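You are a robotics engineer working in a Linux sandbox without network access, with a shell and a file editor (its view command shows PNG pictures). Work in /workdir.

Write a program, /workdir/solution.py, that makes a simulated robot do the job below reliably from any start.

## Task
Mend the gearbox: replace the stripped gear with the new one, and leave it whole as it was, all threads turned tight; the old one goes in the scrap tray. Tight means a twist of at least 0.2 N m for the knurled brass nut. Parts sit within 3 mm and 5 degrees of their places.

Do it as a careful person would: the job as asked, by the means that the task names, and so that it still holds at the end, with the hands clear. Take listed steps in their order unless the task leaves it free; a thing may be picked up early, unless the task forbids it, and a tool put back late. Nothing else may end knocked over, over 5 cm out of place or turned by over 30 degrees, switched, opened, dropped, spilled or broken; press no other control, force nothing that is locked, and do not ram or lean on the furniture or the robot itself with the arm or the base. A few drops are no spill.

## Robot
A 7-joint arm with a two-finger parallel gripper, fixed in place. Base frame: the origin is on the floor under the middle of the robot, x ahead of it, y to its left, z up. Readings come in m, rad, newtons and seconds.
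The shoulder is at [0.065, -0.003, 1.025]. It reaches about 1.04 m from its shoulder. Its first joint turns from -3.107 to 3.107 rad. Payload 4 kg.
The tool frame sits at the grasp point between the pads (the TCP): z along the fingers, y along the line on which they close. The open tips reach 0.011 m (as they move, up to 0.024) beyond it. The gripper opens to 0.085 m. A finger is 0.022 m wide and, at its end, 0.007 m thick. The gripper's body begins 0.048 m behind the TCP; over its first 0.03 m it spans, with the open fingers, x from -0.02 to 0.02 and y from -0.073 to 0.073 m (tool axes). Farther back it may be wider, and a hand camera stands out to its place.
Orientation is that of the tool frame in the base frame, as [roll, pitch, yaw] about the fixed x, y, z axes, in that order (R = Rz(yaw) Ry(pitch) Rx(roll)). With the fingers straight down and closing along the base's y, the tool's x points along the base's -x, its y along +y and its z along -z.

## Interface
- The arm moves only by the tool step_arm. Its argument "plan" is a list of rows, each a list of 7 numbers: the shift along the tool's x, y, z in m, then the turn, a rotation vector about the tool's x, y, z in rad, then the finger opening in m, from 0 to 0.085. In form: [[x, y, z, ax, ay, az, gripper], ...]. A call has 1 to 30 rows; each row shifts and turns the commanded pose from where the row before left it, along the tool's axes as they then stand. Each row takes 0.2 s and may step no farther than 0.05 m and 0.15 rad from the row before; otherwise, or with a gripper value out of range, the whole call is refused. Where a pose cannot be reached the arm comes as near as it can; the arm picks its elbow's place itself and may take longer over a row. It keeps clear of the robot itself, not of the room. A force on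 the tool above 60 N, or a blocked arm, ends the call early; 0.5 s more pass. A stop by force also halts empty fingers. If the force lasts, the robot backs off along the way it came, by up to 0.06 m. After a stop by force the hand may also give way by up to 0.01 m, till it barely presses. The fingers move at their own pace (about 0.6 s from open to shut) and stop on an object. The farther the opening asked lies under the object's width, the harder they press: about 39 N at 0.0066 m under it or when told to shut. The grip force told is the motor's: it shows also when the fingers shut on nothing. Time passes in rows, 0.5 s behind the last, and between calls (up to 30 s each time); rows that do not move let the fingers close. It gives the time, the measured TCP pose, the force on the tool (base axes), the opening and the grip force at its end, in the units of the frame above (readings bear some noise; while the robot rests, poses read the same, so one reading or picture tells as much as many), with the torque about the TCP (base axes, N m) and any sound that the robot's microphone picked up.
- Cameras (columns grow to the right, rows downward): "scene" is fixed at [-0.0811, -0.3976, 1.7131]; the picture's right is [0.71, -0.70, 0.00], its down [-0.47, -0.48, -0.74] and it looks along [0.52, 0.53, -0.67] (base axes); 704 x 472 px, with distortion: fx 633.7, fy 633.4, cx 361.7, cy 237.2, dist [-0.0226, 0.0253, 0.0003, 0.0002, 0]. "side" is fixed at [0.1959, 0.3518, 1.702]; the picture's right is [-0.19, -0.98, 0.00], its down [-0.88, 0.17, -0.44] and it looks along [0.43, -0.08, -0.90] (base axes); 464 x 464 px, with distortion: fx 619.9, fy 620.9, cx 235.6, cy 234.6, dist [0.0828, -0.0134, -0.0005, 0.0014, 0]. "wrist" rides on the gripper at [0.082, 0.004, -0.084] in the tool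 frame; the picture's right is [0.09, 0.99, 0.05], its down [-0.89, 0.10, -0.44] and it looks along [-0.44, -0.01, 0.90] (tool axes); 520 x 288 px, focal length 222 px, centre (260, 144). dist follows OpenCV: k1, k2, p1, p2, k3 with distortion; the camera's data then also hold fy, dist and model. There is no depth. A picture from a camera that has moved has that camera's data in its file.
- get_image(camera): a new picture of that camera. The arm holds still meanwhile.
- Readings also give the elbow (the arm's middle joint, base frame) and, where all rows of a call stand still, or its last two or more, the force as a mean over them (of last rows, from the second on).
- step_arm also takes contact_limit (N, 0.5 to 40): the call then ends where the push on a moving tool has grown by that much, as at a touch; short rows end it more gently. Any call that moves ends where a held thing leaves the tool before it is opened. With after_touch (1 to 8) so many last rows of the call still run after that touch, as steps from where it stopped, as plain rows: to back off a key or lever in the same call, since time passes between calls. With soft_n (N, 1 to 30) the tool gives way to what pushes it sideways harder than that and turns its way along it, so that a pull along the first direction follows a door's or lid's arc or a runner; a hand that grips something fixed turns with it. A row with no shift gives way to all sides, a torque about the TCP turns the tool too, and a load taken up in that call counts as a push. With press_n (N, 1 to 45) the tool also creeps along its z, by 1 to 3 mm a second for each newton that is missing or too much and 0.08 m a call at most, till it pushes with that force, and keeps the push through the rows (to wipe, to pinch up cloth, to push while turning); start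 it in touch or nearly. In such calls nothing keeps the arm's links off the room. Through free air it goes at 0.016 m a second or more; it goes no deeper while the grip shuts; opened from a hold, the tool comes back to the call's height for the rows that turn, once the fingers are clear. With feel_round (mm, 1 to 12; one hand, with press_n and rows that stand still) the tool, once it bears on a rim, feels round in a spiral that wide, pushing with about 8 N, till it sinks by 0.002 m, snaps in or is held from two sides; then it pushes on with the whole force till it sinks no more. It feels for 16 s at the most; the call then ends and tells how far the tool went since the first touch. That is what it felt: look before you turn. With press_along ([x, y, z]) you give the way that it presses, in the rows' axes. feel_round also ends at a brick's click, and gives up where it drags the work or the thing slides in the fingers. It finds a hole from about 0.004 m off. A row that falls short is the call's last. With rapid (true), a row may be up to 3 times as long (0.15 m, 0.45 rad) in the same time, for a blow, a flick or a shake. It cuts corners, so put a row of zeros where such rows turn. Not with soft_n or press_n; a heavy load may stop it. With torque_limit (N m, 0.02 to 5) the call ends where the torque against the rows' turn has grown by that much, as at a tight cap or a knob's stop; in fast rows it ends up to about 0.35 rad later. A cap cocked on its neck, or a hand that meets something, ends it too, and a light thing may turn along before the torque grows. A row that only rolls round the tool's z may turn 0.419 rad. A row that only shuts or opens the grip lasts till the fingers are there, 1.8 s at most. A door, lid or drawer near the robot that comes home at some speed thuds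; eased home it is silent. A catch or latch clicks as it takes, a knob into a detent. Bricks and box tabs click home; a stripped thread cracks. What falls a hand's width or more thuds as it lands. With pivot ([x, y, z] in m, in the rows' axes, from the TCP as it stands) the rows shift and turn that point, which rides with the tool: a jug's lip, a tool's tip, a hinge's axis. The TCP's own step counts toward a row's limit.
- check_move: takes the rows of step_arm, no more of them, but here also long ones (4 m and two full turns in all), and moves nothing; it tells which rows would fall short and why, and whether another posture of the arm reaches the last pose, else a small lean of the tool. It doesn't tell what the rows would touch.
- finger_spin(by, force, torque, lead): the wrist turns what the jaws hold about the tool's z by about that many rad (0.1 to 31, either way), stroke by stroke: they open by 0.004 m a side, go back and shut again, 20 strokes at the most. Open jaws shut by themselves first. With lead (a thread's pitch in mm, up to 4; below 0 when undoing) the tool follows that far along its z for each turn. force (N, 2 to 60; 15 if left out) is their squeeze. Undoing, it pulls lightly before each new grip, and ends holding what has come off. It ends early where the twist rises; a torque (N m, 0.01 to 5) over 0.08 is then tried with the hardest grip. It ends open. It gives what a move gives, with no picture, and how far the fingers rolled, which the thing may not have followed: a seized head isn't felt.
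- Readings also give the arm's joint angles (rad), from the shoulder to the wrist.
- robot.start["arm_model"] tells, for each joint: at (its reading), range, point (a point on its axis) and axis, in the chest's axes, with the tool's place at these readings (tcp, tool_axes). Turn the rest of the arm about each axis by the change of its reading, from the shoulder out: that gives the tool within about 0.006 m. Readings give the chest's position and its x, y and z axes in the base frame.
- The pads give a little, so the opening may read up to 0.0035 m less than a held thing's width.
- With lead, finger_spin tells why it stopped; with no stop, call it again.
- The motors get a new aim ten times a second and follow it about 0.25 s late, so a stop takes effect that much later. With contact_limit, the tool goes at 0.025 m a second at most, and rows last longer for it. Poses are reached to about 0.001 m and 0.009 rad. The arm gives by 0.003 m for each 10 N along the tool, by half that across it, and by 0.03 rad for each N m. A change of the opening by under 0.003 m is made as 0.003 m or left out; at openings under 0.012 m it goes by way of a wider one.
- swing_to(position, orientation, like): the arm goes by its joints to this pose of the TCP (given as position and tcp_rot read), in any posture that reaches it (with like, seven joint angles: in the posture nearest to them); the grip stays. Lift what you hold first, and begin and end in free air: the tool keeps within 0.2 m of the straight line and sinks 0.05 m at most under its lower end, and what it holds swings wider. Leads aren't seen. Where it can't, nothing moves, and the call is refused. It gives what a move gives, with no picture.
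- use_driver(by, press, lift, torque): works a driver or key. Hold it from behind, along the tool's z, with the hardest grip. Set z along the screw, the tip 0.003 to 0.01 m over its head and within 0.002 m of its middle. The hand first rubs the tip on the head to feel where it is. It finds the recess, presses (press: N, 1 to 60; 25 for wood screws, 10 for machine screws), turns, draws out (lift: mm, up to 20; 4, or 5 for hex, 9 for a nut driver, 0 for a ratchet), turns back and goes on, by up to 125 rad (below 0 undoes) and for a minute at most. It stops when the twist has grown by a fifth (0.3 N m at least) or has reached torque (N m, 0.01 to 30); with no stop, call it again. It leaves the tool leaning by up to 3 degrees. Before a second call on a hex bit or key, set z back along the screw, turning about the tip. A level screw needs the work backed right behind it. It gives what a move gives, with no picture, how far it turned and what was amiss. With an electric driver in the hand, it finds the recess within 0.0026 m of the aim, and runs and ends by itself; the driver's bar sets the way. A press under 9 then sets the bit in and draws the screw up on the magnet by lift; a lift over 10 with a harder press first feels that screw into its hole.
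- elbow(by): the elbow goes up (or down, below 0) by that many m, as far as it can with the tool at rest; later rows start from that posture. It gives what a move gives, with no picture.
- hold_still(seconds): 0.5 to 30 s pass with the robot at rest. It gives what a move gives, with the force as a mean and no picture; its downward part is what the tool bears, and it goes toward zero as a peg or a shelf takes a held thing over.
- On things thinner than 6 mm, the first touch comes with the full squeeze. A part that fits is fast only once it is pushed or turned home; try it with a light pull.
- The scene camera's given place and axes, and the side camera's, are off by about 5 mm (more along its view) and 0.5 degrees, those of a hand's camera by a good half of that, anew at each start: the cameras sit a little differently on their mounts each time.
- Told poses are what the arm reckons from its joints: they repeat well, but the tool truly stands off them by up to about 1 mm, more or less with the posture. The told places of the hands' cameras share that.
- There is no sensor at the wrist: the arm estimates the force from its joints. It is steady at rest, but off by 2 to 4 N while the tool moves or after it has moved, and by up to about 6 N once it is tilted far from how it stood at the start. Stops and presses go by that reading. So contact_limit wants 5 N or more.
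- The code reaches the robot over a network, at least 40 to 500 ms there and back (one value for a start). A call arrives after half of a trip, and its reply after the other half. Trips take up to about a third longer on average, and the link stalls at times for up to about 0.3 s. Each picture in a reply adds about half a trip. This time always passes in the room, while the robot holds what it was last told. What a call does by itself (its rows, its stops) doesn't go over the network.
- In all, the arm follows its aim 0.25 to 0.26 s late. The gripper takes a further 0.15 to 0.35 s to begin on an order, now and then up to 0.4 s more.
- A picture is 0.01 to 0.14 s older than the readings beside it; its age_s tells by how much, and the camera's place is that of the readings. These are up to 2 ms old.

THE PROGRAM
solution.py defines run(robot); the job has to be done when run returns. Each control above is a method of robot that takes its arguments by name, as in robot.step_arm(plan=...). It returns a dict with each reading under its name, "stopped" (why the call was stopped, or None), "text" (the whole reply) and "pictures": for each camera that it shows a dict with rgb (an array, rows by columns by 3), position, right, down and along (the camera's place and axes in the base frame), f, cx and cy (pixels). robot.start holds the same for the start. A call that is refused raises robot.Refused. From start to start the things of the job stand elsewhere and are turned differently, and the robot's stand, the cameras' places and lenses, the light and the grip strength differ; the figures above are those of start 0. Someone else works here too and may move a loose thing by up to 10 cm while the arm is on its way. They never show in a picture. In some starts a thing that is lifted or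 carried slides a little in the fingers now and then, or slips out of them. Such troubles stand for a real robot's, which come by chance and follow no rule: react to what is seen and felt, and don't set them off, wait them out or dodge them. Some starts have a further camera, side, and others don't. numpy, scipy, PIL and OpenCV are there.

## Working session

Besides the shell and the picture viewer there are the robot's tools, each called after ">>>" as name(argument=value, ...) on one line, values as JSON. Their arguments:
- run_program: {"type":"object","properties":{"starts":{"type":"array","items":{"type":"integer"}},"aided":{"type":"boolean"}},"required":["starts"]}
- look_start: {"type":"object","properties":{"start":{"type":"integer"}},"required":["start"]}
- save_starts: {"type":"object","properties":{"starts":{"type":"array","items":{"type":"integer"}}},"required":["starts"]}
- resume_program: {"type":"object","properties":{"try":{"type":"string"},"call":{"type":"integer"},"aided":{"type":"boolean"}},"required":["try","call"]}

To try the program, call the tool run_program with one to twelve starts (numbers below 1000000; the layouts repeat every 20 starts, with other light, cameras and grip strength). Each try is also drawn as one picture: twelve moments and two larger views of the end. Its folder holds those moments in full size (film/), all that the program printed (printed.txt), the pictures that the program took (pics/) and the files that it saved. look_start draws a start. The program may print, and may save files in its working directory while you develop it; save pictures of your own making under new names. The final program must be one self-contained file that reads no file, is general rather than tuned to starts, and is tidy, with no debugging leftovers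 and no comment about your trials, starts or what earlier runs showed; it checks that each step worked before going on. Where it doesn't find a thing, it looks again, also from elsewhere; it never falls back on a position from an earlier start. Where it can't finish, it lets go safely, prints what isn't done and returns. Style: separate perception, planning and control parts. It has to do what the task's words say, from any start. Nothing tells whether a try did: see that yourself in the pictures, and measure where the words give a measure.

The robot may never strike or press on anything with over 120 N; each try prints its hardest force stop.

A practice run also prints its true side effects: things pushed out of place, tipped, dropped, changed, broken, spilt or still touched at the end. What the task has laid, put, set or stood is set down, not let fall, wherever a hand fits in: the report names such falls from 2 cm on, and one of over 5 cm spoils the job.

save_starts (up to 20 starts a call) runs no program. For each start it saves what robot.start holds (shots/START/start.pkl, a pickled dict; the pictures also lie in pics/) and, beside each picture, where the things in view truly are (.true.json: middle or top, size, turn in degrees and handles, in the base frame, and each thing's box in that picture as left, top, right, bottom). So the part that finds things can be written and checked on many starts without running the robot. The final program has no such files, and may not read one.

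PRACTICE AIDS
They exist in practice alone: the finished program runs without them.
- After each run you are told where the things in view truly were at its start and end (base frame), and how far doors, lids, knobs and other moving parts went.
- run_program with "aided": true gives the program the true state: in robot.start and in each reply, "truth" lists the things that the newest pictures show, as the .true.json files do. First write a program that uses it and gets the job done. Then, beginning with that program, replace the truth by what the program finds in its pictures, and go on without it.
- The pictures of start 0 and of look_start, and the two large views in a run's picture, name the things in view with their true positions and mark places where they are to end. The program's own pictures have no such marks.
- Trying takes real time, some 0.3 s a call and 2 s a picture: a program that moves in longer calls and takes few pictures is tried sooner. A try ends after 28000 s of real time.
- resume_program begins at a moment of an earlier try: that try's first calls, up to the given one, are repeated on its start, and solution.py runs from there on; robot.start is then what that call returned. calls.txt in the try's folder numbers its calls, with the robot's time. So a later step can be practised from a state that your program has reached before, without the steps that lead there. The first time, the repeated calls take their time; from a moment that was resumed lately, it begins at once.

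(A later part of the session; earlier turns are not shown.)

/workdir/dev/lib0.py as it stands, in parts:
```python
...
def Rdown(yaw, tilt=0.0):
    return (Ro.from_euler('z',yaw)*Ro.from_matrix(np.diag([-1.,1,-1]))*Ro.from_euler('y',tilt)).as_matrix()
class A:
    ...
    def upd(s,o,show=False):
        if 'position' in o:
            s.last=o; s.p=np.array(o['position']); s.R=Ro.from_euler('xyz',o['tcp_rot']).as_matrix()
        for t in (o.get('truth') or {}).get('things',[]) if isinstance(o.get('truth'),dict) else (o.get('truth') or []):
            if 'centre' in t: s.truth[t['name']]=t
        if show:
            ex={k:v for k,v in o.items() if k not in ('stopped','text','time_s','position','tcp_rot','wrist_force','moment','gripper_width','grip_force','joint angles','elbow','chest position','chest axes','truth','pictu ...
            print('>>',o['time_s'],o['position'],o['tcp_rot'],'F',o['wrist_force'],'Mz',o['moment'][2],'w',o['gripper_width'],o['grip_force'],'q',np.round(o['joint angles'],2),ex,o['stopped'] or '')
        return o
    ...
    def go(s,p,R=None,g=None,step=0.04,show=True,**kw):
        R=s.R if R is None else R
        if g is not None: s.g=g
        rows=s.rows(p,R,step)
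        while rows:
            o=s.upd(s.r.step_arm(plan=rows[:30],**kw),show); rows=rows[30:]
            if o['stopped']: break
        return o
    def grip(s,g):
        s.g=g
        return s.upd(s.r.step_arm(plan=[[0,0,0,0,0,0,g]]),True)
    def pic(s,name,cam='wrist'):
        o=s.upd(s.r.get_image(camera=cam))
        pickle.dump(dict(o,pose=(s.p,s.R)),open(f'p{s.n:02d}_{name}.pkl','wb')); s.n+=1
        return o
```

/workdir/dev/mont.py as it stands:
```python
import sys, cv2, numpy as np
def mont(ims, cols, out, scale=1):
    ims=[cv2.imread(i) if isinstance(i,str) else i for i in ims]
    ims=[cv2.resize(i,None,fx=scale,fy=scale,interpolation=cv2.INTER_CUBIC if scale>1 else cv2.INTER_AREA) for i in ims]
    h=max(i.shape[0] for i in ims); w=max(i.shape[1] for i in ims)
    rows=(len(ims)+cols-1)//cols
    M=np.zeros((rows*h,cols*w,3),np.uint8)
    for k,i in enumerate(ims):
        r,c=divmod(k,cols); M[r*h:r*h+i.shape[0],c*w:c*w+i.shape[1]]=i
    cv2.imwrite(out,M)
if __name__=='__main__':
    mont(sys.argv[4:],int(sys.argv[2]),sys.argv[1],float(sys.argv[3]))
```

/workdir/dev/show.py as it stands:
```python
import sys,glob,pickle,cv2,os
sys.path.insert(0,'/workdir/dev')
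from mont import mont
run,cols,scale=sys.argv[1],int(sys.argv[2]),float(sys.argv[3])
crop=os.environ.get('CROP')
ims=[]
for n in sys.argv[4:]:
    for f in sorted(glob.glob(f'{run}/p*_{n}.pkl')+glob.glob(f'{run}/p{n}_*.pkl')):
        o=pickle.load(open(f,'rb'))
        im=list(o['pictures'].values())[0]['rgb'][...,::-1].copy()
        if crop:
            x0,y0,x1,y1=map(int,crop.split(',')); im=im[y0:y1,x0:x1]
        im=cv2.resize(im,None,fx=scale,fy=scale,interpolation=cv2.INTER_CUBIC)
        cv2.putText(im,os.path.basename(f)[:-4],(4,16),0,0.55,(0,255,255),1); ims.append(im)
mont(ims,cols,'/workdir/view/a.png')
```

View /workdir/view/a.png

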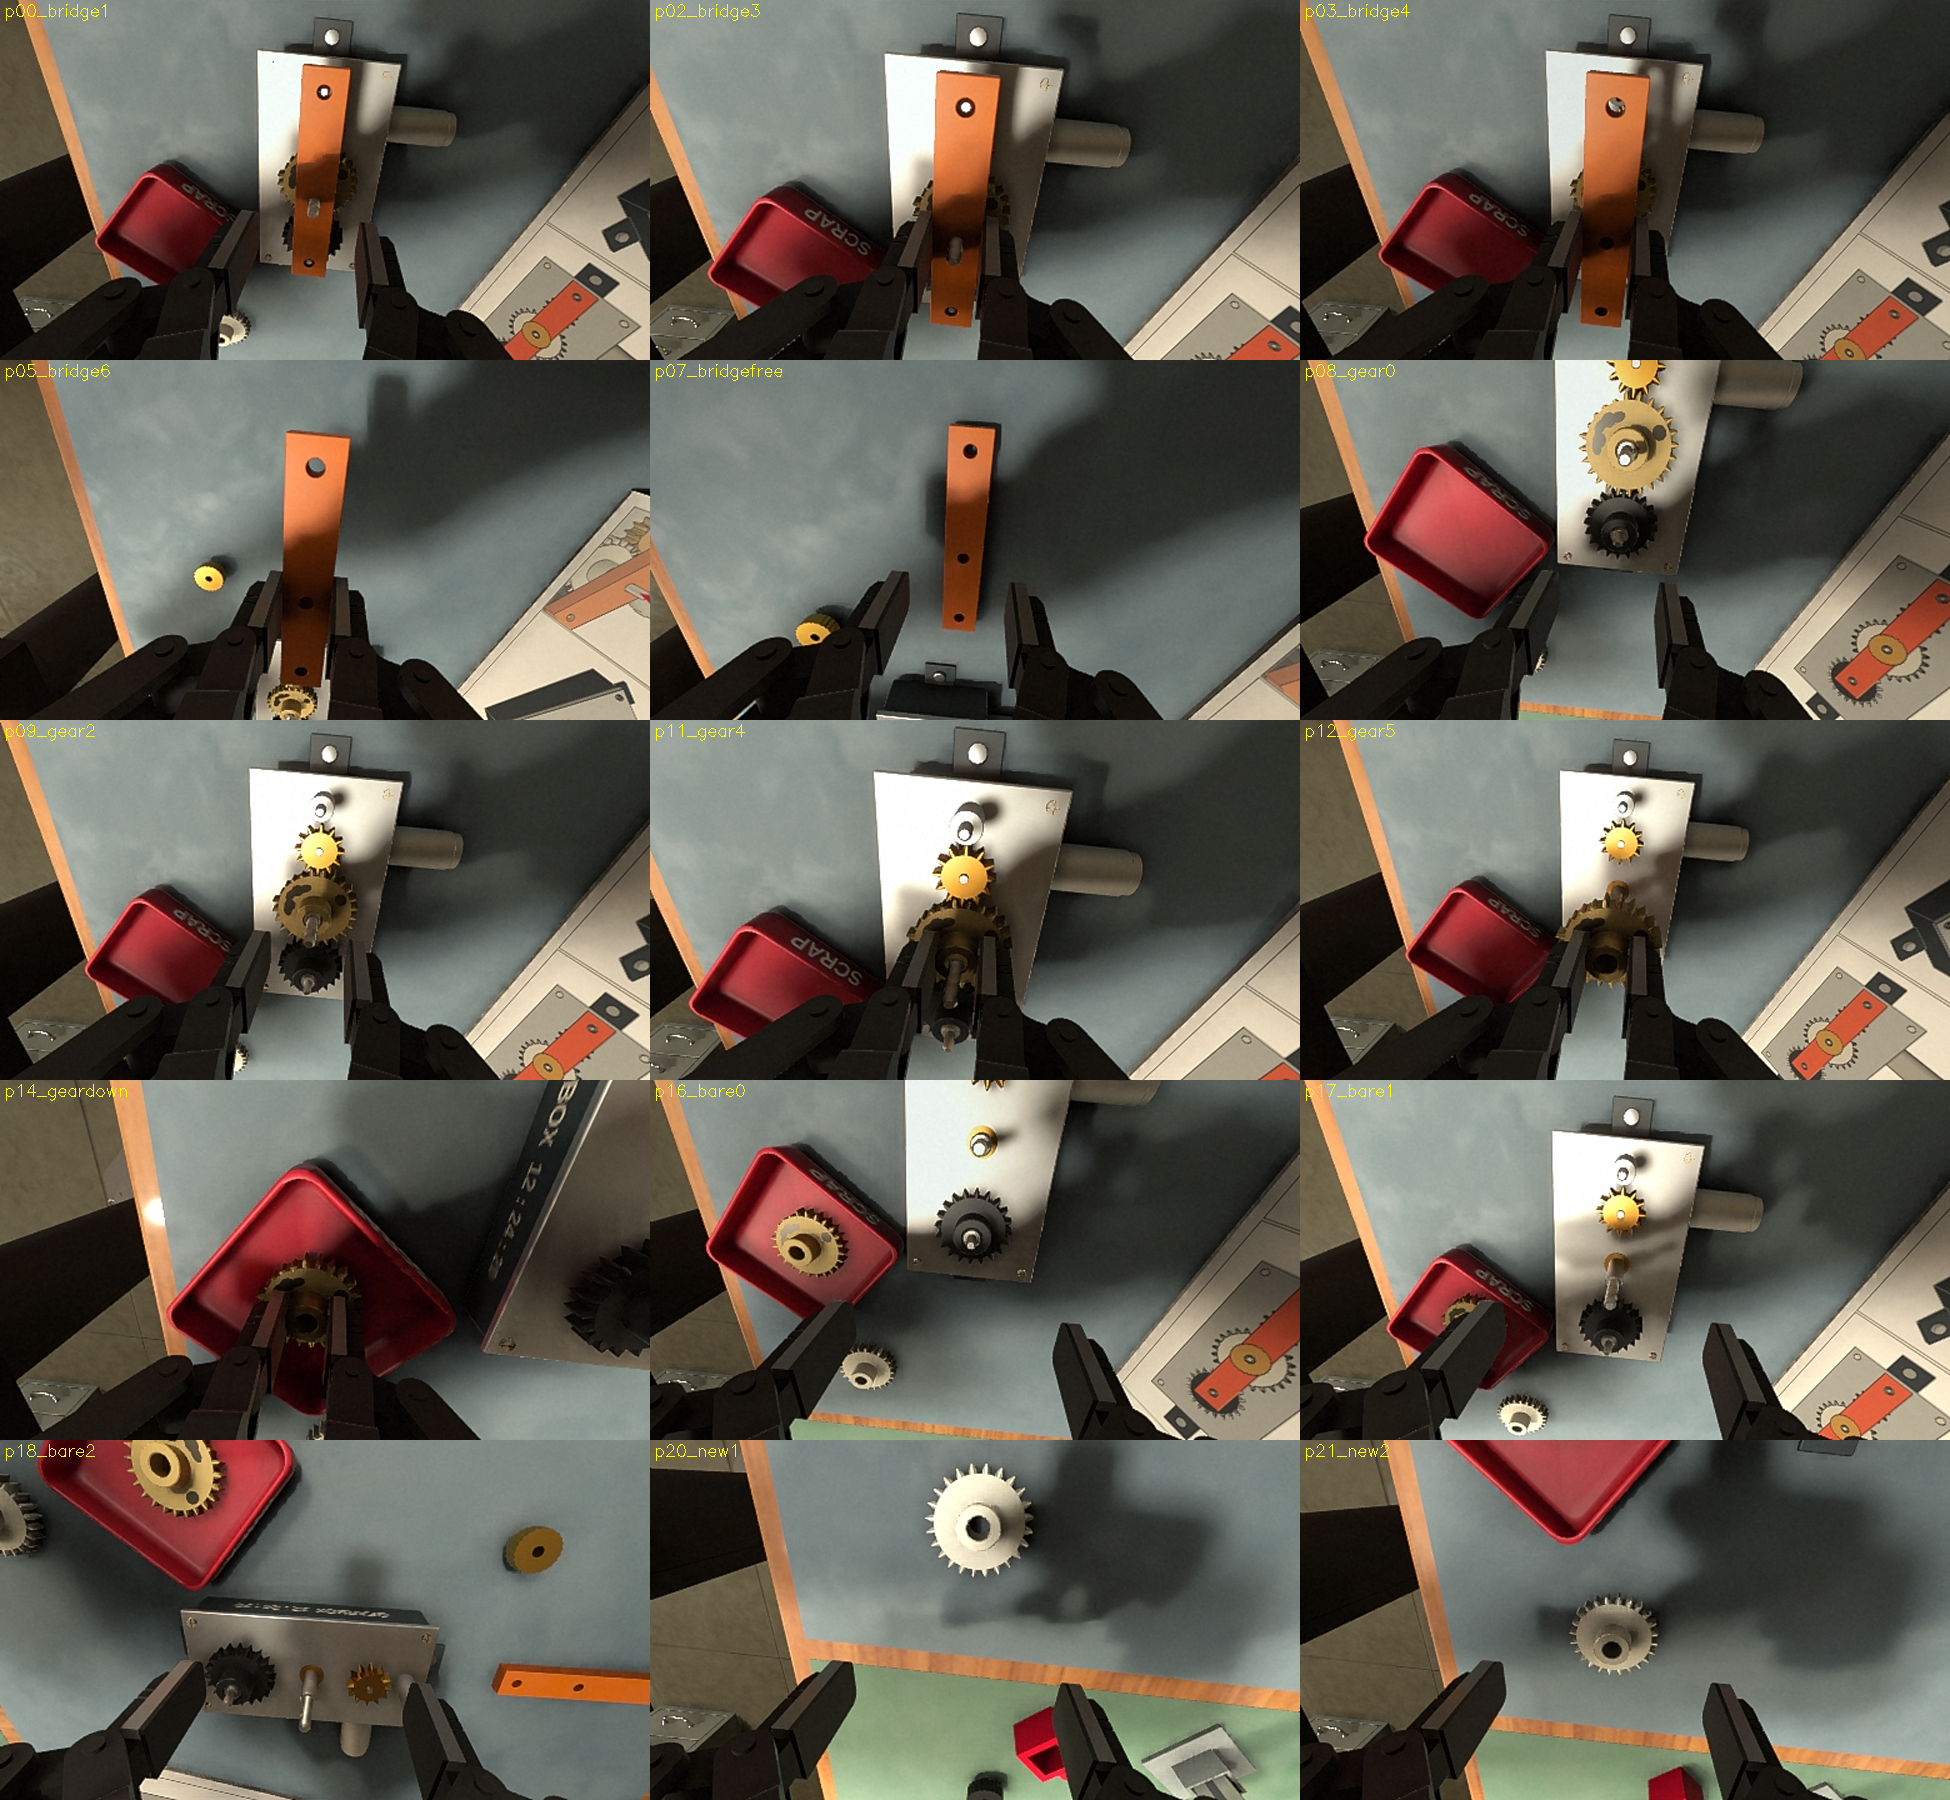

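```bash
cd /workdir && tail -3 runs/005_start0/calls.txt; sed -i "s/'truth','pictures','arm_model')}/'truth','pictures','arm_model','mean force') and not k.startswith('joints allow') and not k.startswith('stopped')}/; s/o\['stopped'\] or '')/(o['stopped'] or '')[:150].replace('the force on the tool changed by as much as was asked; the commanded pose now lies on the row','FORCE').split('s line')[0])/; s/,'q',np.round(o\['joint angles'\],2)//" dev/lib0.py; cat dev/lib0.py > solution.py; cat >> solution.py <<'E'
def run(robot):
    a=A(robot); a.g=0.085
    def T(n):
        t=a.truth[n]; print('   T',n,t['centre'],t['yaw'],t['tilt'],t['foot_top_z'])
    S=np.array([0.5543,0.303,0]); yaw=np.radians(2)
    RB=Rdown(yaw-np.pi/2)
    a.go([0.478,0.107,0.88],RB,show=False)
    a.go(S+[0.0,0,0.88],Rdown(-0.1),show=False)
    a.go(S+[0.02,0,0.86],Rdown(-0.1,-0.9)); a.pic('sideview')
    a.go(S+[0.0,0,0.88],Rdown(-0.1),show=False)
    a.go([0.478,0.107,0.88],RB,show=False,g=0.035)
    a.go([0.478,0.107,0.80],RB,show=False)
    a.go([0.478,0.107,0.76],RB,step=0.002,contact_limit=6); a.pic('touchgear')
    a.go(a.p+[0,0,0.0025]); a.grip(0.012); a.pic('held0');T('new gear')
    a.go([0.478,0.107,0.86],RB,show=False); a.pic('held1');T('new gear')
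    a.go(S+[0.0015,0,0.86],RB); a.pic('held2');T('new gear')
    a.go(S+[0.0015,0,0.80],RB,step=0.002,contact_limit=8); a.pic('in0');T('new gear')
    a.go(S+[0.0,0,0.80],RB,step=0.002,contact_limit=6); a.pic('in1');T('new gear'); T('output gear')
    for k in range(3):
        a.upd(robot.step_arm(plan=[[0,0,0,0,0,0.01,a.g]]*10,press_n=5),True); a.pic('in2');T('new gear'); T('output gear')
E
```

```text
83 235.7 s get_image
84 236.8 s step_arm
85 237.0 s get_image
```

>>> resume_program(try="runs/005_start0", call=85, aided=true)

```text
start 0: the program ran to its end; ended at 281 s after 26 calls; force stops 0; side effects: gd gear is still touched; picture: runs/006_start0/film.png
truly, at the start (base frame, m): output gear middle [0.556, 0.26, 0.78], turned -88.0 degrees; new gear middle [0.478, 0.107, 0.748], turned 82.0 degrees; bearing bridge middle [0.554, 0.311, 0.796], turned -88.0 degrees; knurled brass nut middle [0.554, 0.303, 0.81], turned 148.0 degrees; stripped gear middle [0.554, 0.303, 0.78], turned -88.0 degrees; scrap tray top [0.445, 0.222, 0.742], turned 143.0 degrees; scrap tray middle [0.445, 0.222, 0.749], turned 143.0 degrees
truly, at the end (base frame, m): output gear middle [0.556, 0.26, 0.78], turned -88.0 degrees; new gear middle [0.556, 0.304, 0.802], turned 61.0 degrees; bearing bridge middle [0.56, 0.498, 0.743], turned -88.0 degrees; knurled brass nut middle [0.47, 0.421, 0.746], turned 147.0 degrees; stripped gear middle [0.445, 0.223, 0.752], turned -94.0 degrees; scrap tray top [0.445, 0.222, 0.742], turned 143.0 degrees; scrap tray middle [0.445, 0.222, 0.749], turned 143.0 degrees; leaflet middle [0.83, 0.311, 0.872], turned -103.0 degrees; red lamp middle [0.545, -0.027, 0.751], turned -45.0 degrees; square pillar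 middle [0.655, -0.036, 0.805], turned -129.0 degrees; pillar stand middle [0.655, -0.036, 0.748], turned -129.0 degrees; knurled nut middle [0.509, -0.088, 0.746], turned -36.0 degrees
>> 246.7 [0.5748, 0.3026, 0.8595] [3.138, 0.897, 3.033] F [-1.7, 2.0, 0.4] Mz -0.43 w 0.0851 0.2 {} 
>> 258.0 [0.4786, 0.1068, 0.7705] [-3.14, 0.0, 1.604] F [0.1, 0.2, -1.4] Mz 0.23 w 0.035 0.1 {} stopped in row 17: FORCE'
>> 259.2 [0.4782, 0.1066, 0.7727] [-3.14, 0.0, 1.604] F [2.0, -1.3, -2.6] Mz -0.12 w 0.035 0.0 {} 
>> 261.0 [0.478, 0.1068, 0.773] [3.14, -0.003, 1.606] F [1.4, -1.4, -0.4] Mz -0.13 w 0.0186 38.9 {} 
   T new gear [0.478, 0.107, 0.748] 82.0 0 [0.738, 0.759]
   T new gear [0.478, 0.107, 0.836] 82.0 0 [0.826, 0.846]
>> 265.0 [0.5553, 0.3038, 0.8587] [3.14, 0.002, 1.605] F [0.9, -0.2, -1.7] Mz 0.04 w 0.0186 38.8 {} 
   T new gear [0.555, 0.303, 0.834] 82.0 0 [0.824, 0.844]
>> 270.2 [0.5553, 0.3032, 0.8257] [-3.142, 0.002, 1.605] F [-0.2, 0.7, -1.6] Mz -0.15 w 0.0186 38.9 {} stopped in row 20: FORCE'
   T new gear [0.555, 0.303, 0.801] 79.0 0 [0.791, 0.812]
>> 271.9 [0.5561, 0.3029, 0.826] [3.14, 0.002, 1.605] F [-1.2, 1.1, -1.4] Mz -0.09 w 0.0186 38.0 {} stopped in row 4: FORCE'
   T new gear [0.556, 0.303, 0.802] 79.0 0 [0.791, 0.812]
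   T output gear [0.556, 0.26, 0.78] -88.0 0 [0.77, 0.79]
>> 274.8 [0.5561, 0.3032, 0.826] [3.138, -0.001, 1.513] F [0.5, 0.7, 4.7] Mz -0.09 w 0.0186 38.7 {} 
   T new gear [0.556, 0.303, 0.802] 73.0 0 [0.791, 0.812]
   T output gear [0.556, 0.26, 0.78] -88.0 0 [0.77, 0.79]
>> 277.8 [0.556, 0.3031, 0.826] [3.138, -0.002, 1.413] F [-0.2, 0.5, 4.5] Mz 0.01 w 0.0186 39.0 {} 
   T new gear [0.556, 0.303, 0.802] 67.0 0 [0.791, 0.812]
   T output gear [0.556, 0.26, 0.78] -88.0 0 [0.77, 0.79]
>> 280.7 [0.556, 0.3035, 0.826] [3.138, -0.004, 1.309] F [0.7, 0.1, 5.8] Mz -0.01 w 0.0186 38.9 {} 
   T new gear [0.556, 0.304, 0.802] 61.0 0 [0.791, 0.812]
   T output gear [0.556, 0.26, 0.78] -88.0 0 [0.77, 0.79]
```

```bash
cd /workdir; head -5 runs/006_start0/printed.txt; CROP=100,0,420,288 python3 dev/show.py runs/006_start0 2 3 sideview held1 held2 in1
```

```text
>> 246.7 [0.5748, 0.3026, 0.8595] [3.138, 0.897, 3.033] F [-1.7, 2.0, 0.4] Mz -0.43 w 0.0851 0.2 {} 
>> 258.0 [0.4786, 0.1068, 0.7705] [-3.14, 0.0, 1.604] F [0.1, 0.2, -1.4] Mz 0.23 w 0.035 0.1 {} stopped in row 17: FORCE'
>> 259.2 [0.4782, 0.1066, 0.7727] [-3.14, 0.0, 1.604] F [2.0, -1.3, -2.6] Mz -0.12 w 0.035 0.0 {} 
>> 261.0 [0.478, 0.1068, 0.773] [3.14, -0.003, 1.606] F [1.4, -1.4, -0.4] Mz -0.13 w 0.0186 38.9 {} 
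   T new gear [0.478, 0.107, 0.748] 82.0 0 [0.738, 0.759]
```

View /workdir/view/a.png

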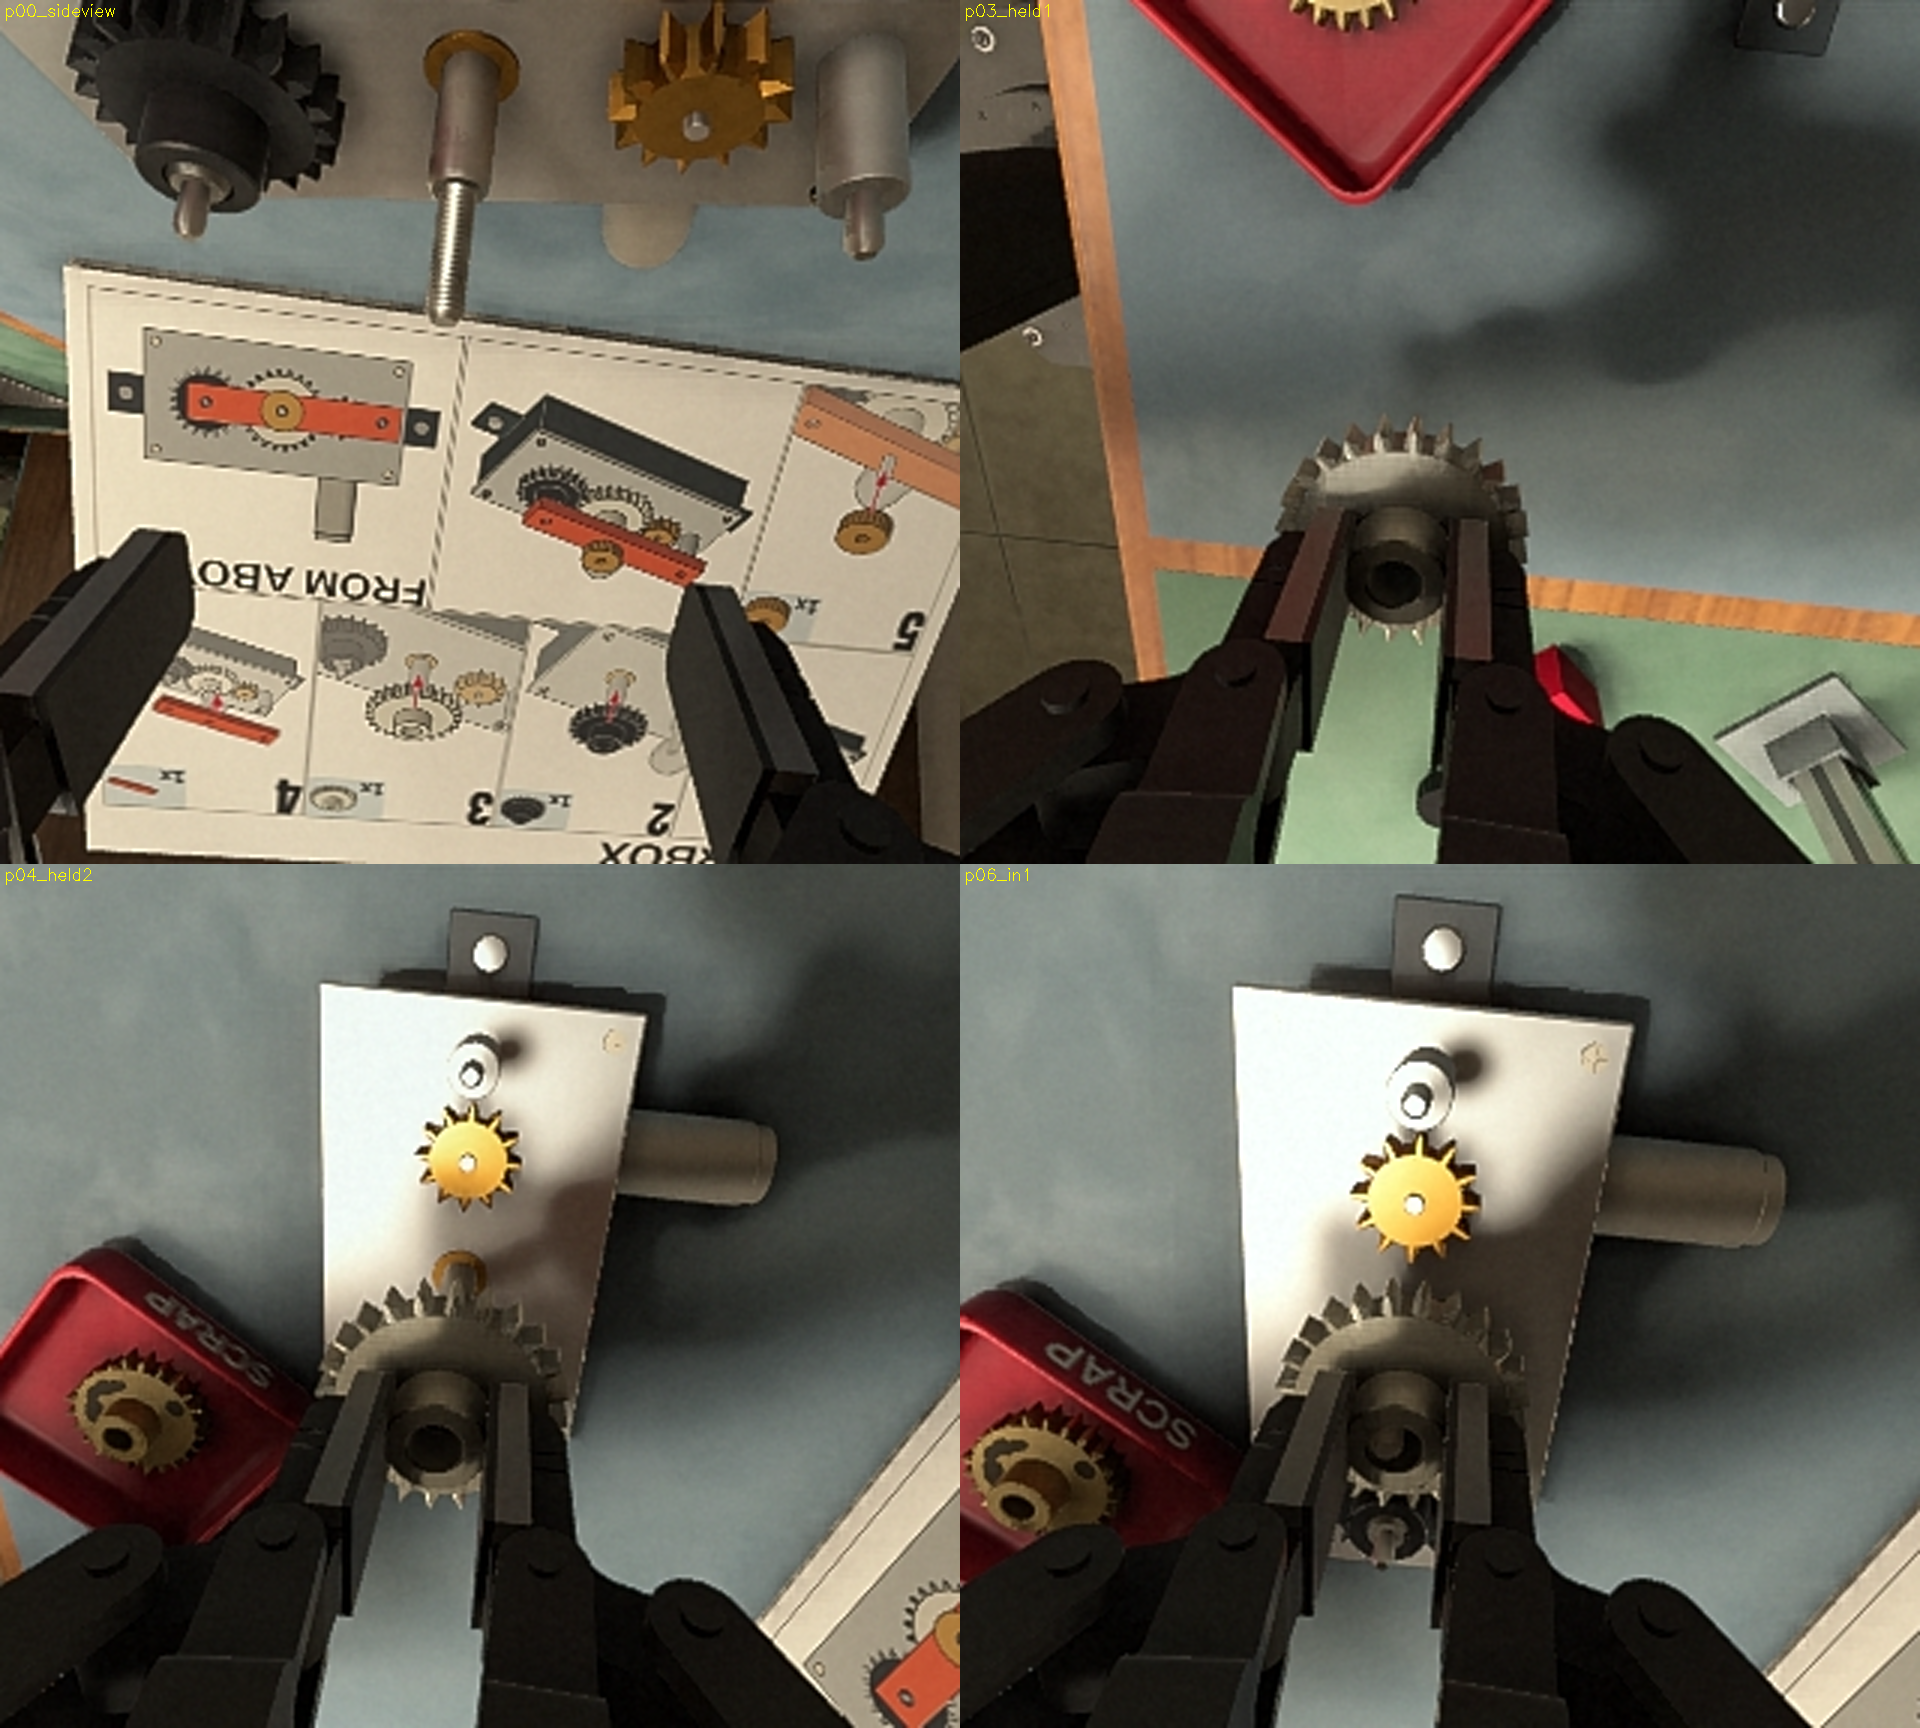

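```bash
cd /workdir; tail -2 runs/006_start0/calls.txt
cat dev/lib0.py > solution.py; cat >> solution.py <<'E'
def run(robot):
    a=A(robot); a.g=0.012
    def T(n):
        t=a.truth[n]; print('   T',n,t['centre'],t['yaw'],t['tilt'],t['foot_top_z'])
    S=np.array([0.5543,0.303,0]); yaw=np.radians(2)
    RB=Rdown(yaw-np.pi/2)
    o=a.upd(robot.step_arm(plan=[[0,0,0,0,0,0,a.g]]*10,press_n=8,feel_round=3),True); print(o['text'][-400:]); a.pic('feel');T('new gear'); T('output gear')
    for k in range(2):
        a.upd(robot.step_arm(plan=[[0,0,0,0,0,0.01*(1-2*k),a.g]]*10,press_n=6),True); a.pic('in2');T('new gear'); T('output gear')
    a.grip(0.035); a.go(S+[0,0,0.87],show=False); a.pic('gearin'); T('new gear')
    a.go([0.56,0.49,0.87],RB,show=False,g=0.04)
    a.go([0.56,0.49,0.764],RB); a.grip(0.015)
    a.go([0.56,0.49,0.87],RB,show=False)
    a.go(S+[0.001,0,0.87],RB,show=False)
    a.go(S+[0.001,0,0.845],RB); a.pic('b0'); T('bearing bridge')
    a.go(S+[0.001,0,0.80],RB,step=0.002,contact_limit=8); a.pic('b1');T('bearing bridge')
    o=a.upd(robot.step_arm(plan=[[0,0,0,0,0,0,a.g]]*10,press_n=8,feel_round=3),True); print(o['text'][-300:]); a.pic('b2');T('bearing bridge')
    a.grip(0.04); a.go(S+[0,0,0.87],show=False); a.pic('b3');T('bearing bridge')
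    a.go([0.47,0.421,0.87],RB,show=False)
    a.go([0.47,0.421,0.765],RB); a.grip(0.02)
    a.go([0.47,0.421,0.87],RB,show=False)
    a.go(S+[0.001,0,0.87],RB,show=False)
    a.go(S+[0.001,0,0.845],RB); a.pic('n0'); T('knurled brass nut')
    a.go(S+[0.001,0,0.80],RB,step=0.002,contact_limit=6); a.pic('n1');T('knurled brass nut')
    for k in range(4):
        o=a.upd(robot.finger_spin(by=31.0,force=20,lead=1.0,torque=0.35),True); a.pic('n2');T('knurled brass nut')
        if o['stopped']: print(o['text'][-400:]); break
E
```

```text
110 280.7 s step_arm
111 280.9 s get_image
```

>>> resume_program(try="runs/006_start0", call=111, aided=true)

```text
start 0: the program ran to its end; ended at 364 s after 34 calls; force stops 0; side effects: the hand isn't clear of gd bridge; picture: runs/007_start0/film.png
truly, at the start (base frame, m): output gear middle [0.556, 0.26, 0.78], turned -88.0 degrees; new gear middle [0.478, 0.107, 0.748], turned 82.0 degrees; bearing bridge middle [0.554, 0.311, 0.796], turned -88.0 degrees; knurled brass nut middle [0.554, 0.303, 0.81], turned 148.0 degrees; stripped gear middle [0.554, 0.303, 0.78], turned -88.0 degrees; scrap tray top [0.445, 0.222, 0.742], turned 143.0 degrees; scrap tray middle [0.445, 0.222, 0.749], turned 143.0 degrees
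truly, at the end (base frame, m): output gear middle [0.556, 0.26, 0.78], turned -84.0 degrees; new gear middle [0.554, 0.303, 0.78], turned 61.0 degrees; bearing bridge middle [0.554, 0.31, 0.796], turned -89.0 degrees; knurled brass nut middle [0.716, 0.298, 0.748], turned 65.0 degrees; stripped gear middle [0.445, 0.223, 0.752], turned -94.0 degrees; scrap tray top [0.445, 0.222, 0.742], turned 143.0 degrees; scrap tray middle [0.445, 0.222, 0.749], turned 143.0 degrees; leaflet middle [0.831, 0.311, 0.872], turned -102.0 degrees; red lamp middle [0.545, -0.027, 0.751], turned -45.0 degrees; square pillar middle [0.655, -0.036, 0.805], turned -129.0 degrees; pillar stand middle [0.655, -0.036, 0.748], turned -129.0 degrees; knurled nut middle [0.509, -0.088, 0.746], turned -36.0 degrees
{} 
   T new gear [0.555, 0.303, 0.78] 64.0 0 [0.77, 0.79]
>> 300.0 [0.5601, 0.4903, 0.7643] [-3.138, -0.005, 1.602] F [1.2, 0.7, -1.6] Mz 0.07 w 0.0395 0.0 {} 
>> 301.8 [0.56, 0.4904, 0.764] [-3.138, -0.005, 1.602] F [0.8, 0.8, -1.3] Mz 0.02 w 0.0213 30.9 {} 
>> 305.7 [0.5561, 0.3039, 0.8453] [3.14, 0.0, 1.609] F [0.6, 0.6, -2.6] Mz 0.09 w 0.0213 30.6 {} 
   T bearing bridge [0.555, 0.311, 0.824] -88.0 0 [0.819, 0.829]
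>> 309.8 [0.5551, 0.3033, 0.8173] [-3.14, 0.0, 1.601] F [0.4, 1.0, 1.6] Mz 0.13 w 0.0213 30.5 {} stopped in row 16: FORCE'
   T bearing bridge [0.555, 0.31, 0.796] -88.0 0 [0.791, 0.802]
>> 327.3 [0.5536, 0.3032, 0.8171] [3.121, -0.002, 1.599] F [1.0, 3.7, 5.7] Mz 0.05 w 0.0213 30.8 {'the tool went since the first touch': [-0.0016, -0.0004, -0.0001]} 
6, 1.326, 0.099, 0.953, 0.976]
elbow: [0.3389, 0.1471, 1.3038]
joints allow a turn about the tool's z of: [4.712, -2.618]
the tool went since the first touch: [-0.0016, -0.0004, -0.0001]
chest position: [-0.0001, -0.0001, 1.0248]
chest axes: [[1.0, 0.0, 0.0001], [0.0, 1.0, 0.0], [-0.0001, 0.0, 1.0]]
   T bearing bridge [0.554, 0.31, 0.796] -89.0 1 [0.791, 0.801]
>> 329.3 [0.5536, 0.3032, 0.817] [3.121, -0.002, 1.597] F [-1.5, 1.5, -1.7] Mz 0.12 w 0.0395 0.0 {} 
   T bearing bridge [0.554, 0.31, 0.796] -89.0 0 [0.791, 0.801]
>> 333.6 [0.47, 0.4212, 0.7648] [3.141, -0.001, 1.606] F [-0.4, -0.3, -1.3] Mz 0.0 w 0.0395 0.1 {} 
>> 335.0 [0.4699, 0.4212, 0.7647] [3.141, -0.001, 1.606] F [-0.5, -0.2, -1.1] Mz 0.01 w 0.0247 22.1 {} 
>> 338.8 [0.5561, 0.3018, 0.8452] [3.14, 0.009, 1.606] F [0.7, 0.6, -1.1] Mz -0.05 w 0.0247 22.5 {} 
   T knurled brass nut [0.556, 0.301, 0.826] 147.0 1 [0.818, 0.833]
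>> 340.9 [0.5564, 0.3025, 0.8391] [-3.141, 0.009, 1.606] F [-1.3, 0.4, 0.9] Mz 0.17 w 0.0247 22.7 {} stopped in row 6: FORCE'
   T knurled brass nut [0.556, 0.302, 0.82] 147.0 1 [0.813, 0.827]
>> 364.1 [0.5556, 0.303, 0.8368] [3.141, 0.004, 0.38] F [-0.6, 1.7, 0.2] Mz 0.06 w 0.0 31.1 {'fingers rolled': 4.363, 'strokes': 2} the grip shut on nothing
   T knurled brass nut [0.716, 0.298, 0.748] 65.0 43 [0.732, 0.763]
, 0.38]
wrist_force: [-0.6, 1.7, 0.2]
mean force: [-0.71, 1.79, 0.73]
moment: [-0.29, -0.49, 0.06]
gripper_width: 0.0
grip_force: 31.1
joint angles: [0.6, 0.834, 0.103, 1.274, -0.091, 1.04, -0.105]
elbow: [0.3211, 0.1718, 1.3069]
chest position: [-0.0, -0.0001, 1.0248]
chest axes: [[1.0, 0.0, 0.0], [0.0, 1.0, 0.0], [0.0, 0.0, 1.0]]
fingers rolled: 4.363
strokes: 2
stopped: the grip shut on nothing
```

```bash
cd /workdir; head -c 3800 $(ls -d runs/* | tail -1)/printed.txt
```

```text
>> 287.6 [0.554, 0.3039, 0.8051] [3.117, 0.01, 1.304] F [0.0, 0.4, -0.3] Mz 0.02 w 0.0186 38.8 {'the tool went since the first touch': [-0.002, 0.0007, -0.0211]} stopped in row 10: it sank and bears again, or is held from two sides; the commanded pose is now the measured one
 1.321, 0.031, 0.942, 0.723]
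elbow: [0.3348, 0.1669, 1.2972]
joints allow a turn about the tool's z of: [4.538, -2.967]
the tool went since the first touch: [-0.002, 0.0007, -0.0211]
chest position: [-0.0, -0.0001, 1.0248]
chest axes: [[1.0, 0.0, 0.0], [0.0, 1.0, 0.0], [0.0, 0.0, 1.0]]
stopped in row 10: it sank and bears again, or is held from two sides; the commanded pose is now the measured one
   T new gear [0.554, 0.304, 0.781] 64.0 2 [0.77, 0.791]
   T output gear [0.556, 0.26, 0.78] -89.0 0 [0.77, 0.79]
>> 290.5 [0.5538, 0.3036, 0.8049] [3.122, 0.005, 1.214] F [0.7, -2.4, 6.8] Mz 0.23 w 0.0186 38.3 {} 
   T new gear [0.554, 0.303, 0.78] 59.0 1 [0.77, 0.791]
   T output gear [0.555, 0.26, 0.78] -88.0 0 [0.77, 0.79]
>> 293.5 [0.5543, 0.3038, 0.8049] [3.121, 0.007, 1.302] F [-2.0, 0.2, 5.4] Mz -0.02 w 0.0186 38.6 {} 
   T new gear [0.555, 0.303, 0.78] 64.0 1 [0.77, 0.791]
   T output gear [0.556, 0.26, 0.78] -89.0 0 [0.77, 0.79]
>> 295.4 [0.5541, 0.3036, 0.8049] [3.12, 0.011, 1.302] F [-0.9, 1.0, -1.0] Mz -0.03 w 0.035 0.1 {} 
   T new gear [0.555, 0.303, 0.78] 64.0 0 [0.77, 0.79]
>> 300.0 [0.5601, 0.4903, 0.7643] [-3.138, -0.005, 1.602] F [1.2, 0.7, -1.6] Mz 0.07 w 0.0395 0.0 {} 
>> 301.8 [0.56, 0.4904, 0.764] [-3.138, -0.005, 1.602] F [0.8, 0.8, -1.3] Mz 0.02 w 0.0213 30.9 {} 
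>> 305.7 [0.5561, 0.3039, 0.8453] [3.14, 0.0, 1.609] F [0.6, 0.6, -2.6] Mz 0.09 w 0.0213 30.6 {} 
   T bearing bridge [0.555, 0.311, 0.824] -88.0 0 [0.819, 0.829]
>> 309.8 [0.5551, 0.3033, 0.8173] [-3.14, 0.0, 1.601] F [0.4, 1.0, 1.6] Mz 0.13 w 0.0213 30.5 {} stopped in row 16: FORCE'
   T bearing bridge [0.555, 0.31, 0.796] -88.0 0 [0.791, 0.802]
>> 327.3 [0.5536, 0.3032, 0.8171] [3.121, -0.002, 1.599] F [1.0, 3.7, 5.7] Mz 0.05 w 0.0213 30.8 {'the tool went since the first touch': [-0.0016, -0.0004, -0.0001]} 
6, 1.326, 0.099, 0.953, 0.976]
elbow: [0.3389, 0.1471, 1.3038]
joints allow a turn about the tool's z of: [4.712, -2.618]
the tool went since the first touch: [-0.0016, -0.0004, -0.0001]
chest position: [-0.0001, -0.0001, 1.0248]
chest axes: [[1.0, 0.0, 0.0001], [0.0, 1.0, 0.0], [-0.0001, 0.0, 1.0]]
   T bearing bridge [0.554, 0.31, 0.796] -89.0 1 [0.791, 0.801]
>> 329.3 [0.5536, 0.3032, 0.817] [3.121, -0.002, 1.597] F [-1.5, 1.5, -1.7] Mz 0.12 w 0.0395 0.0 {} 
   T bearing bridge [0.554, 0.31, 0.796] -89.0 0 [0.791, 0.801]
>> 333.6 [0.47, 0.4212, 0.7648] [3.141, -0.001, 1.606] F [-0.4, -0.3, -1.3] Mz 0.0 w 0.0395 0.1 {} 
>> 335.0 [0.4699, 0.4212, 0.7647] [3.141, -0.001, 1.606] F [-0.5, -0.2, -1.1] Mz 0.01 w 0.0247 22.1 {} 
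>> 338.8 [0.5561, 0.3018, 0.8452] [3.14, 0.009, 1.606] F [0.7, 0.6, -1.1] Mz -0.05 w 0.0247 22.5 {} 
   T knurled brass nut [0.556, 0.301, 0.826] 147.0 1 [0.818, 0.833]
>> 340.9 [0.5564, 0.3025, 0.8391] [-3.141, 0.009, 1.606] F [-1.3, 0.4, 0.9] Mz 0.17 w 0.0247 22.7 {} stopped in row 6: FORCE'
   T knurled brass nut [0.556, 0.302, 0.82] 147.0 1 [0.813, 0.827]
>> 364.1 [0.5556, 0.303, 0.8368] [3.141, 0.004, 0.38] F [-0.6, 1.7, 0.2] Mz 0.06 w 0.0 31.1 {'fingers rolled': 4.363, 'strokes': 2} the grip shut on nothing
   T knurled brass nut [0.716, 0.298, 0.748] 65.0 43 [0.732, 0.763]
, 0.38]
wrist_force: [-0.6, 1.7, 0.2]
mean force: [-0.71, 1.79, 0.73]
moment: [-0.29, -0.49, 0.06]
gripper_width: 0.0
grip_force: 31.1
joint angles: [0.6, 0.834, 0.103, 1.274, -0.091, 1.04, -0.105]
elbow: [0.3211, 0.1718, 1.3069]
chest position: [-0.0, -0.0001, 1.0248]
chest axes: [[1.0, 0.0, 0.0], [0.0, 1.0, 0.0], [0.0, 0.0, 1.0]]
fingers rolled: 4.363
strokes: 2
stopped: the gr
```

```bash
cd /workdir && tail -4 runs/007_start0/calls.txt
cat dev/lib0.py > solution.py; cat >> solution.py <<'E'
def run(robot):
    a=A(robot); a.g=0.019
    def T(n='knurled brass nut'):
        a.pic('n'); t=a.truth[n]; print('   T',t['centre'],t['yaw'],t['tilt'],t['foot_top_z'])
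    S=np.array([0.5541,0.303,0]); yaw=np.radians(2)
    R0=Rdown(-0.1)
    for off in (0.002,0.001,0.0):
        print('OFF',off)
        a.go([a.p[0],a.p[1],0.846],show=False)
        a.go(S+[off,0,0.846],R0,show=False)
        a.go(S+[off,0,0.843],R0,show=False)
        a.go(S+[off,0,0.82],R0,step=0.001,contact_limit=5); T()
        a.upd(robot.step_arm(plan=[[0,0,0,0,0,0,a.g]]*5+[[0,0,0,0,0,0.2,a.g]]*12,press_n=5),True); T()
        a.upd(robot.step_arm(plan=[[0,0,0,0,0,0.2,a.g]]*12,press_n=5),True); T(); print(a.last['joint angles'])
        o=a.upd(robot.step_arm(plan=[[0,0,-0.0007,0,0,0,a.g]]*12,contact_limit=10),True); T()
        if o['stopped']:
            a.upd(robot.step_arm(plan=[[0,0,-0.00003,0,0,-0.2,a.g]]*26),True); T()
E
```

```text
142 340.9 s step_arm
143 341.1 s get_image
144 364.1 s finger_spin
145 364.3 s get_image
```

>>> resume_program(try="runs/007_start0", call=143, aided=true)

```text
start 0: the program ran to its end; ended at 397 s after 35 calls; force stops 0; side effects: gd nut is still touched; picture: runs/008_start0/film.png
truly, at the start (base frame, m): output gear middle [0.556, 0.26, 0.78], turned -88.0 degrees; new gear middle [0.478, 0.107, 0.748], turned 82.0 degrees; bearing bridge middle [0.554, 0.311, 0.796], turned -88.0 degrees; knurled brass nut middle [0.554, 0.303, 0.81], turned 148.0 degrees; stripped gear middle [0.554, 0.303, 0.78], turned -88.0 degrees; scrap tray top [0.445, 0.222, 0.742], turned 143.0 degrees; scrap tray middle [0.445, 0.222, 0.749], turned 143.0 degrees
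truly, at the end (base frame, m): output gear middle [0.556, 0.26, 0.78], turned -89.0 degrees; new gear middle [0.555, 0.303, 0.78], turned 64.0 degrees; bearing bridge middle [0.554, 0.31, 0.796], turned -89.0 degrees; knurled brass nut middle [0.554, 0.303, 0.814], turned -134.0 degrees; stripped gear middle [0.445, 0.223, 0.752], turned -94.0 degrees; scrap tray top [0.445, 0.222, 0.742], turned 143.0 degrees; scrap tray middle [0.445, 0.222, 0.749], turned 143.0 degrees; leaflet middle [0.83, 0.311, 0.872], turned -103.0 degrees; red lamp middle [0.545, -0.027, 0.751], turned -45.0 degrees; square pillar middle [0.655, -0.036, 0.805], turned -129.0 degrees; pillar stand middle [0.655, -0.036, 0.748], turned -129.0 degrees; knurled nut middle [0.509, -0.088, 0.746], turned -36.0 degrees
0.557, 0.303, 0.82] 86.0 0 [0.813, 0.827]
>> 358.3 [0.5574, 0.3027, 0.8391] [3.141, -0.002, -1.759] F [1.6, -0.8, 3.5] Mz -0.04 w 0.0243 22.3 {} 
   T [0.557, 0.303, 0.82] -51.0 0 [0.813, 0.827]
[0.871, 0.899, 0.654, 1.285, -0.55, 1.136, -1.932]
>> 361.7 [0.556, 0.3029, 0.8436] [3.141, -0.002, -1.759] F [0.5, 0.6, -2.1] Mz 0.07 w 0.0243 21.5 {} 
   T [0.556, 0.303, 0.825] -51.0 0 [0.817, 0.832]
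OFF 0.001
>> 369.4 [0.5556, 0.3023, 0.8387] [-3.142, -0.004, 3.035] F [1.5, 0.9, 0.3] Mz -0.03 w 0.0243 21.7 {} stopped in row 9: FORCE'
   T [0.556, 0.302, 0.82] -137.0 0 [0.813, 0.827]
>> 371.6 [0.5557, 0.3021, 0.8387] [3.136, 0.0, 3.006] F [0.3, -0.1, 5.5] Mz -0.1 w 0.0243 21.3 {'out of reach, approached as far as the arm can': 'row 6 (row 6: joint 7 at its end (1 is at the shoulder); short by 0.0 m and 0.175 rad)'} 
   T [0.556, 0.302, 0.82] -138.0 1 [0.813, 0.827]
>> 372.9 [0.5558, 0.3025, 0.8386] [3.134, 0.0, 3.005] F [0.7, 1.7, 4.5] Mz -0.01 w 0.0243 20.9 {'out of reach, approached as far as the arm can': 'row 1 (row 1: joint 7 at its end (1 is at the shoulder); short by 0.0 m and 0.192 rad)'} 
   T [0.556, 0.302, 0.82] -139.0 1 [0.812, 0.827]
[1.119, 1.388, 1.719, 1.312, -1.435, 1.759, -3.056]
>> 376.4 [0.5554, 0.3023, 0.8444] [3.136, -0.002, 3.006] F [0.8, -0.1, -1.5] Mz 0.02 w 0.0243 21.1 {} 
   T [0.555, 0.302, 0.826] -139.0 1 [0.819, 0.833]
OFF 0.0
>> 383.0 [0.5537, 0.3034, 0.833] [3.137, 0.0, 3.047] F [0.7, 0.2, 1.0] Mz 0.07 w 0.0243 20.8 {} stopped in row 15: FORCE'
   T [0.554, 0.303, 0.814] -137.0 0 [0.807, 0.821]
>> 385.2 [0.5537, 0.3035, 0.833] [3.137, 0.002, 2.997] F [3.6, 1.3, 4.2] Mz 0.01 w 0.0243 20.9 {'out of reach, approached as far as the arm can': 'row 6 (row 6: joint 7 at its end (1 is at the shoulder); short by 0.0 m and 0.157 rad)'} 
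   T [0.554, 0.303, 0.814] -140.0 0 [0.806, 0.821]
>> 386.5 [0.5537, 0.3035, 0.833] [3.137, 0.002, 2.997] F [3.5, 1.5, 3.9] Mz 0.01 w 0.0243 21.4 {'out of reach, approached as far as the arm can': 'row 1 (row 1: joint 7 at its end (1 is at the shoulder); short by 0.0 m and 0.192 rad)'} 
   T [0.554, 0.303, 0.814] -140.0 0 [0.806, 0.821]
[1.126, 1.401, 1.724, 1.325, -1.447, 1.758, -3.063]
>> 390.1 [0.5537, 0.3035, 0.833] [3.138, 0.002, 2.997] F [2.4, 0.4, 1.3] Mz -0.02 w 0.0243 21.0 {} stopped in row 12: FORCE'
   T [0.554, 0.303, 0.814] -140.0 0 [0.807, 0.821]
>> 396.4 [0.5545, 0.3028, 0.8326] [3.137, 0.0, 1.92] F [3.9, 0.3, -1.4] Mz -0.12 w 0.0247 23.0 {} 
   T [0.554, 0.303, 0.814] -134.0 0 [0.807, 0.821]
```

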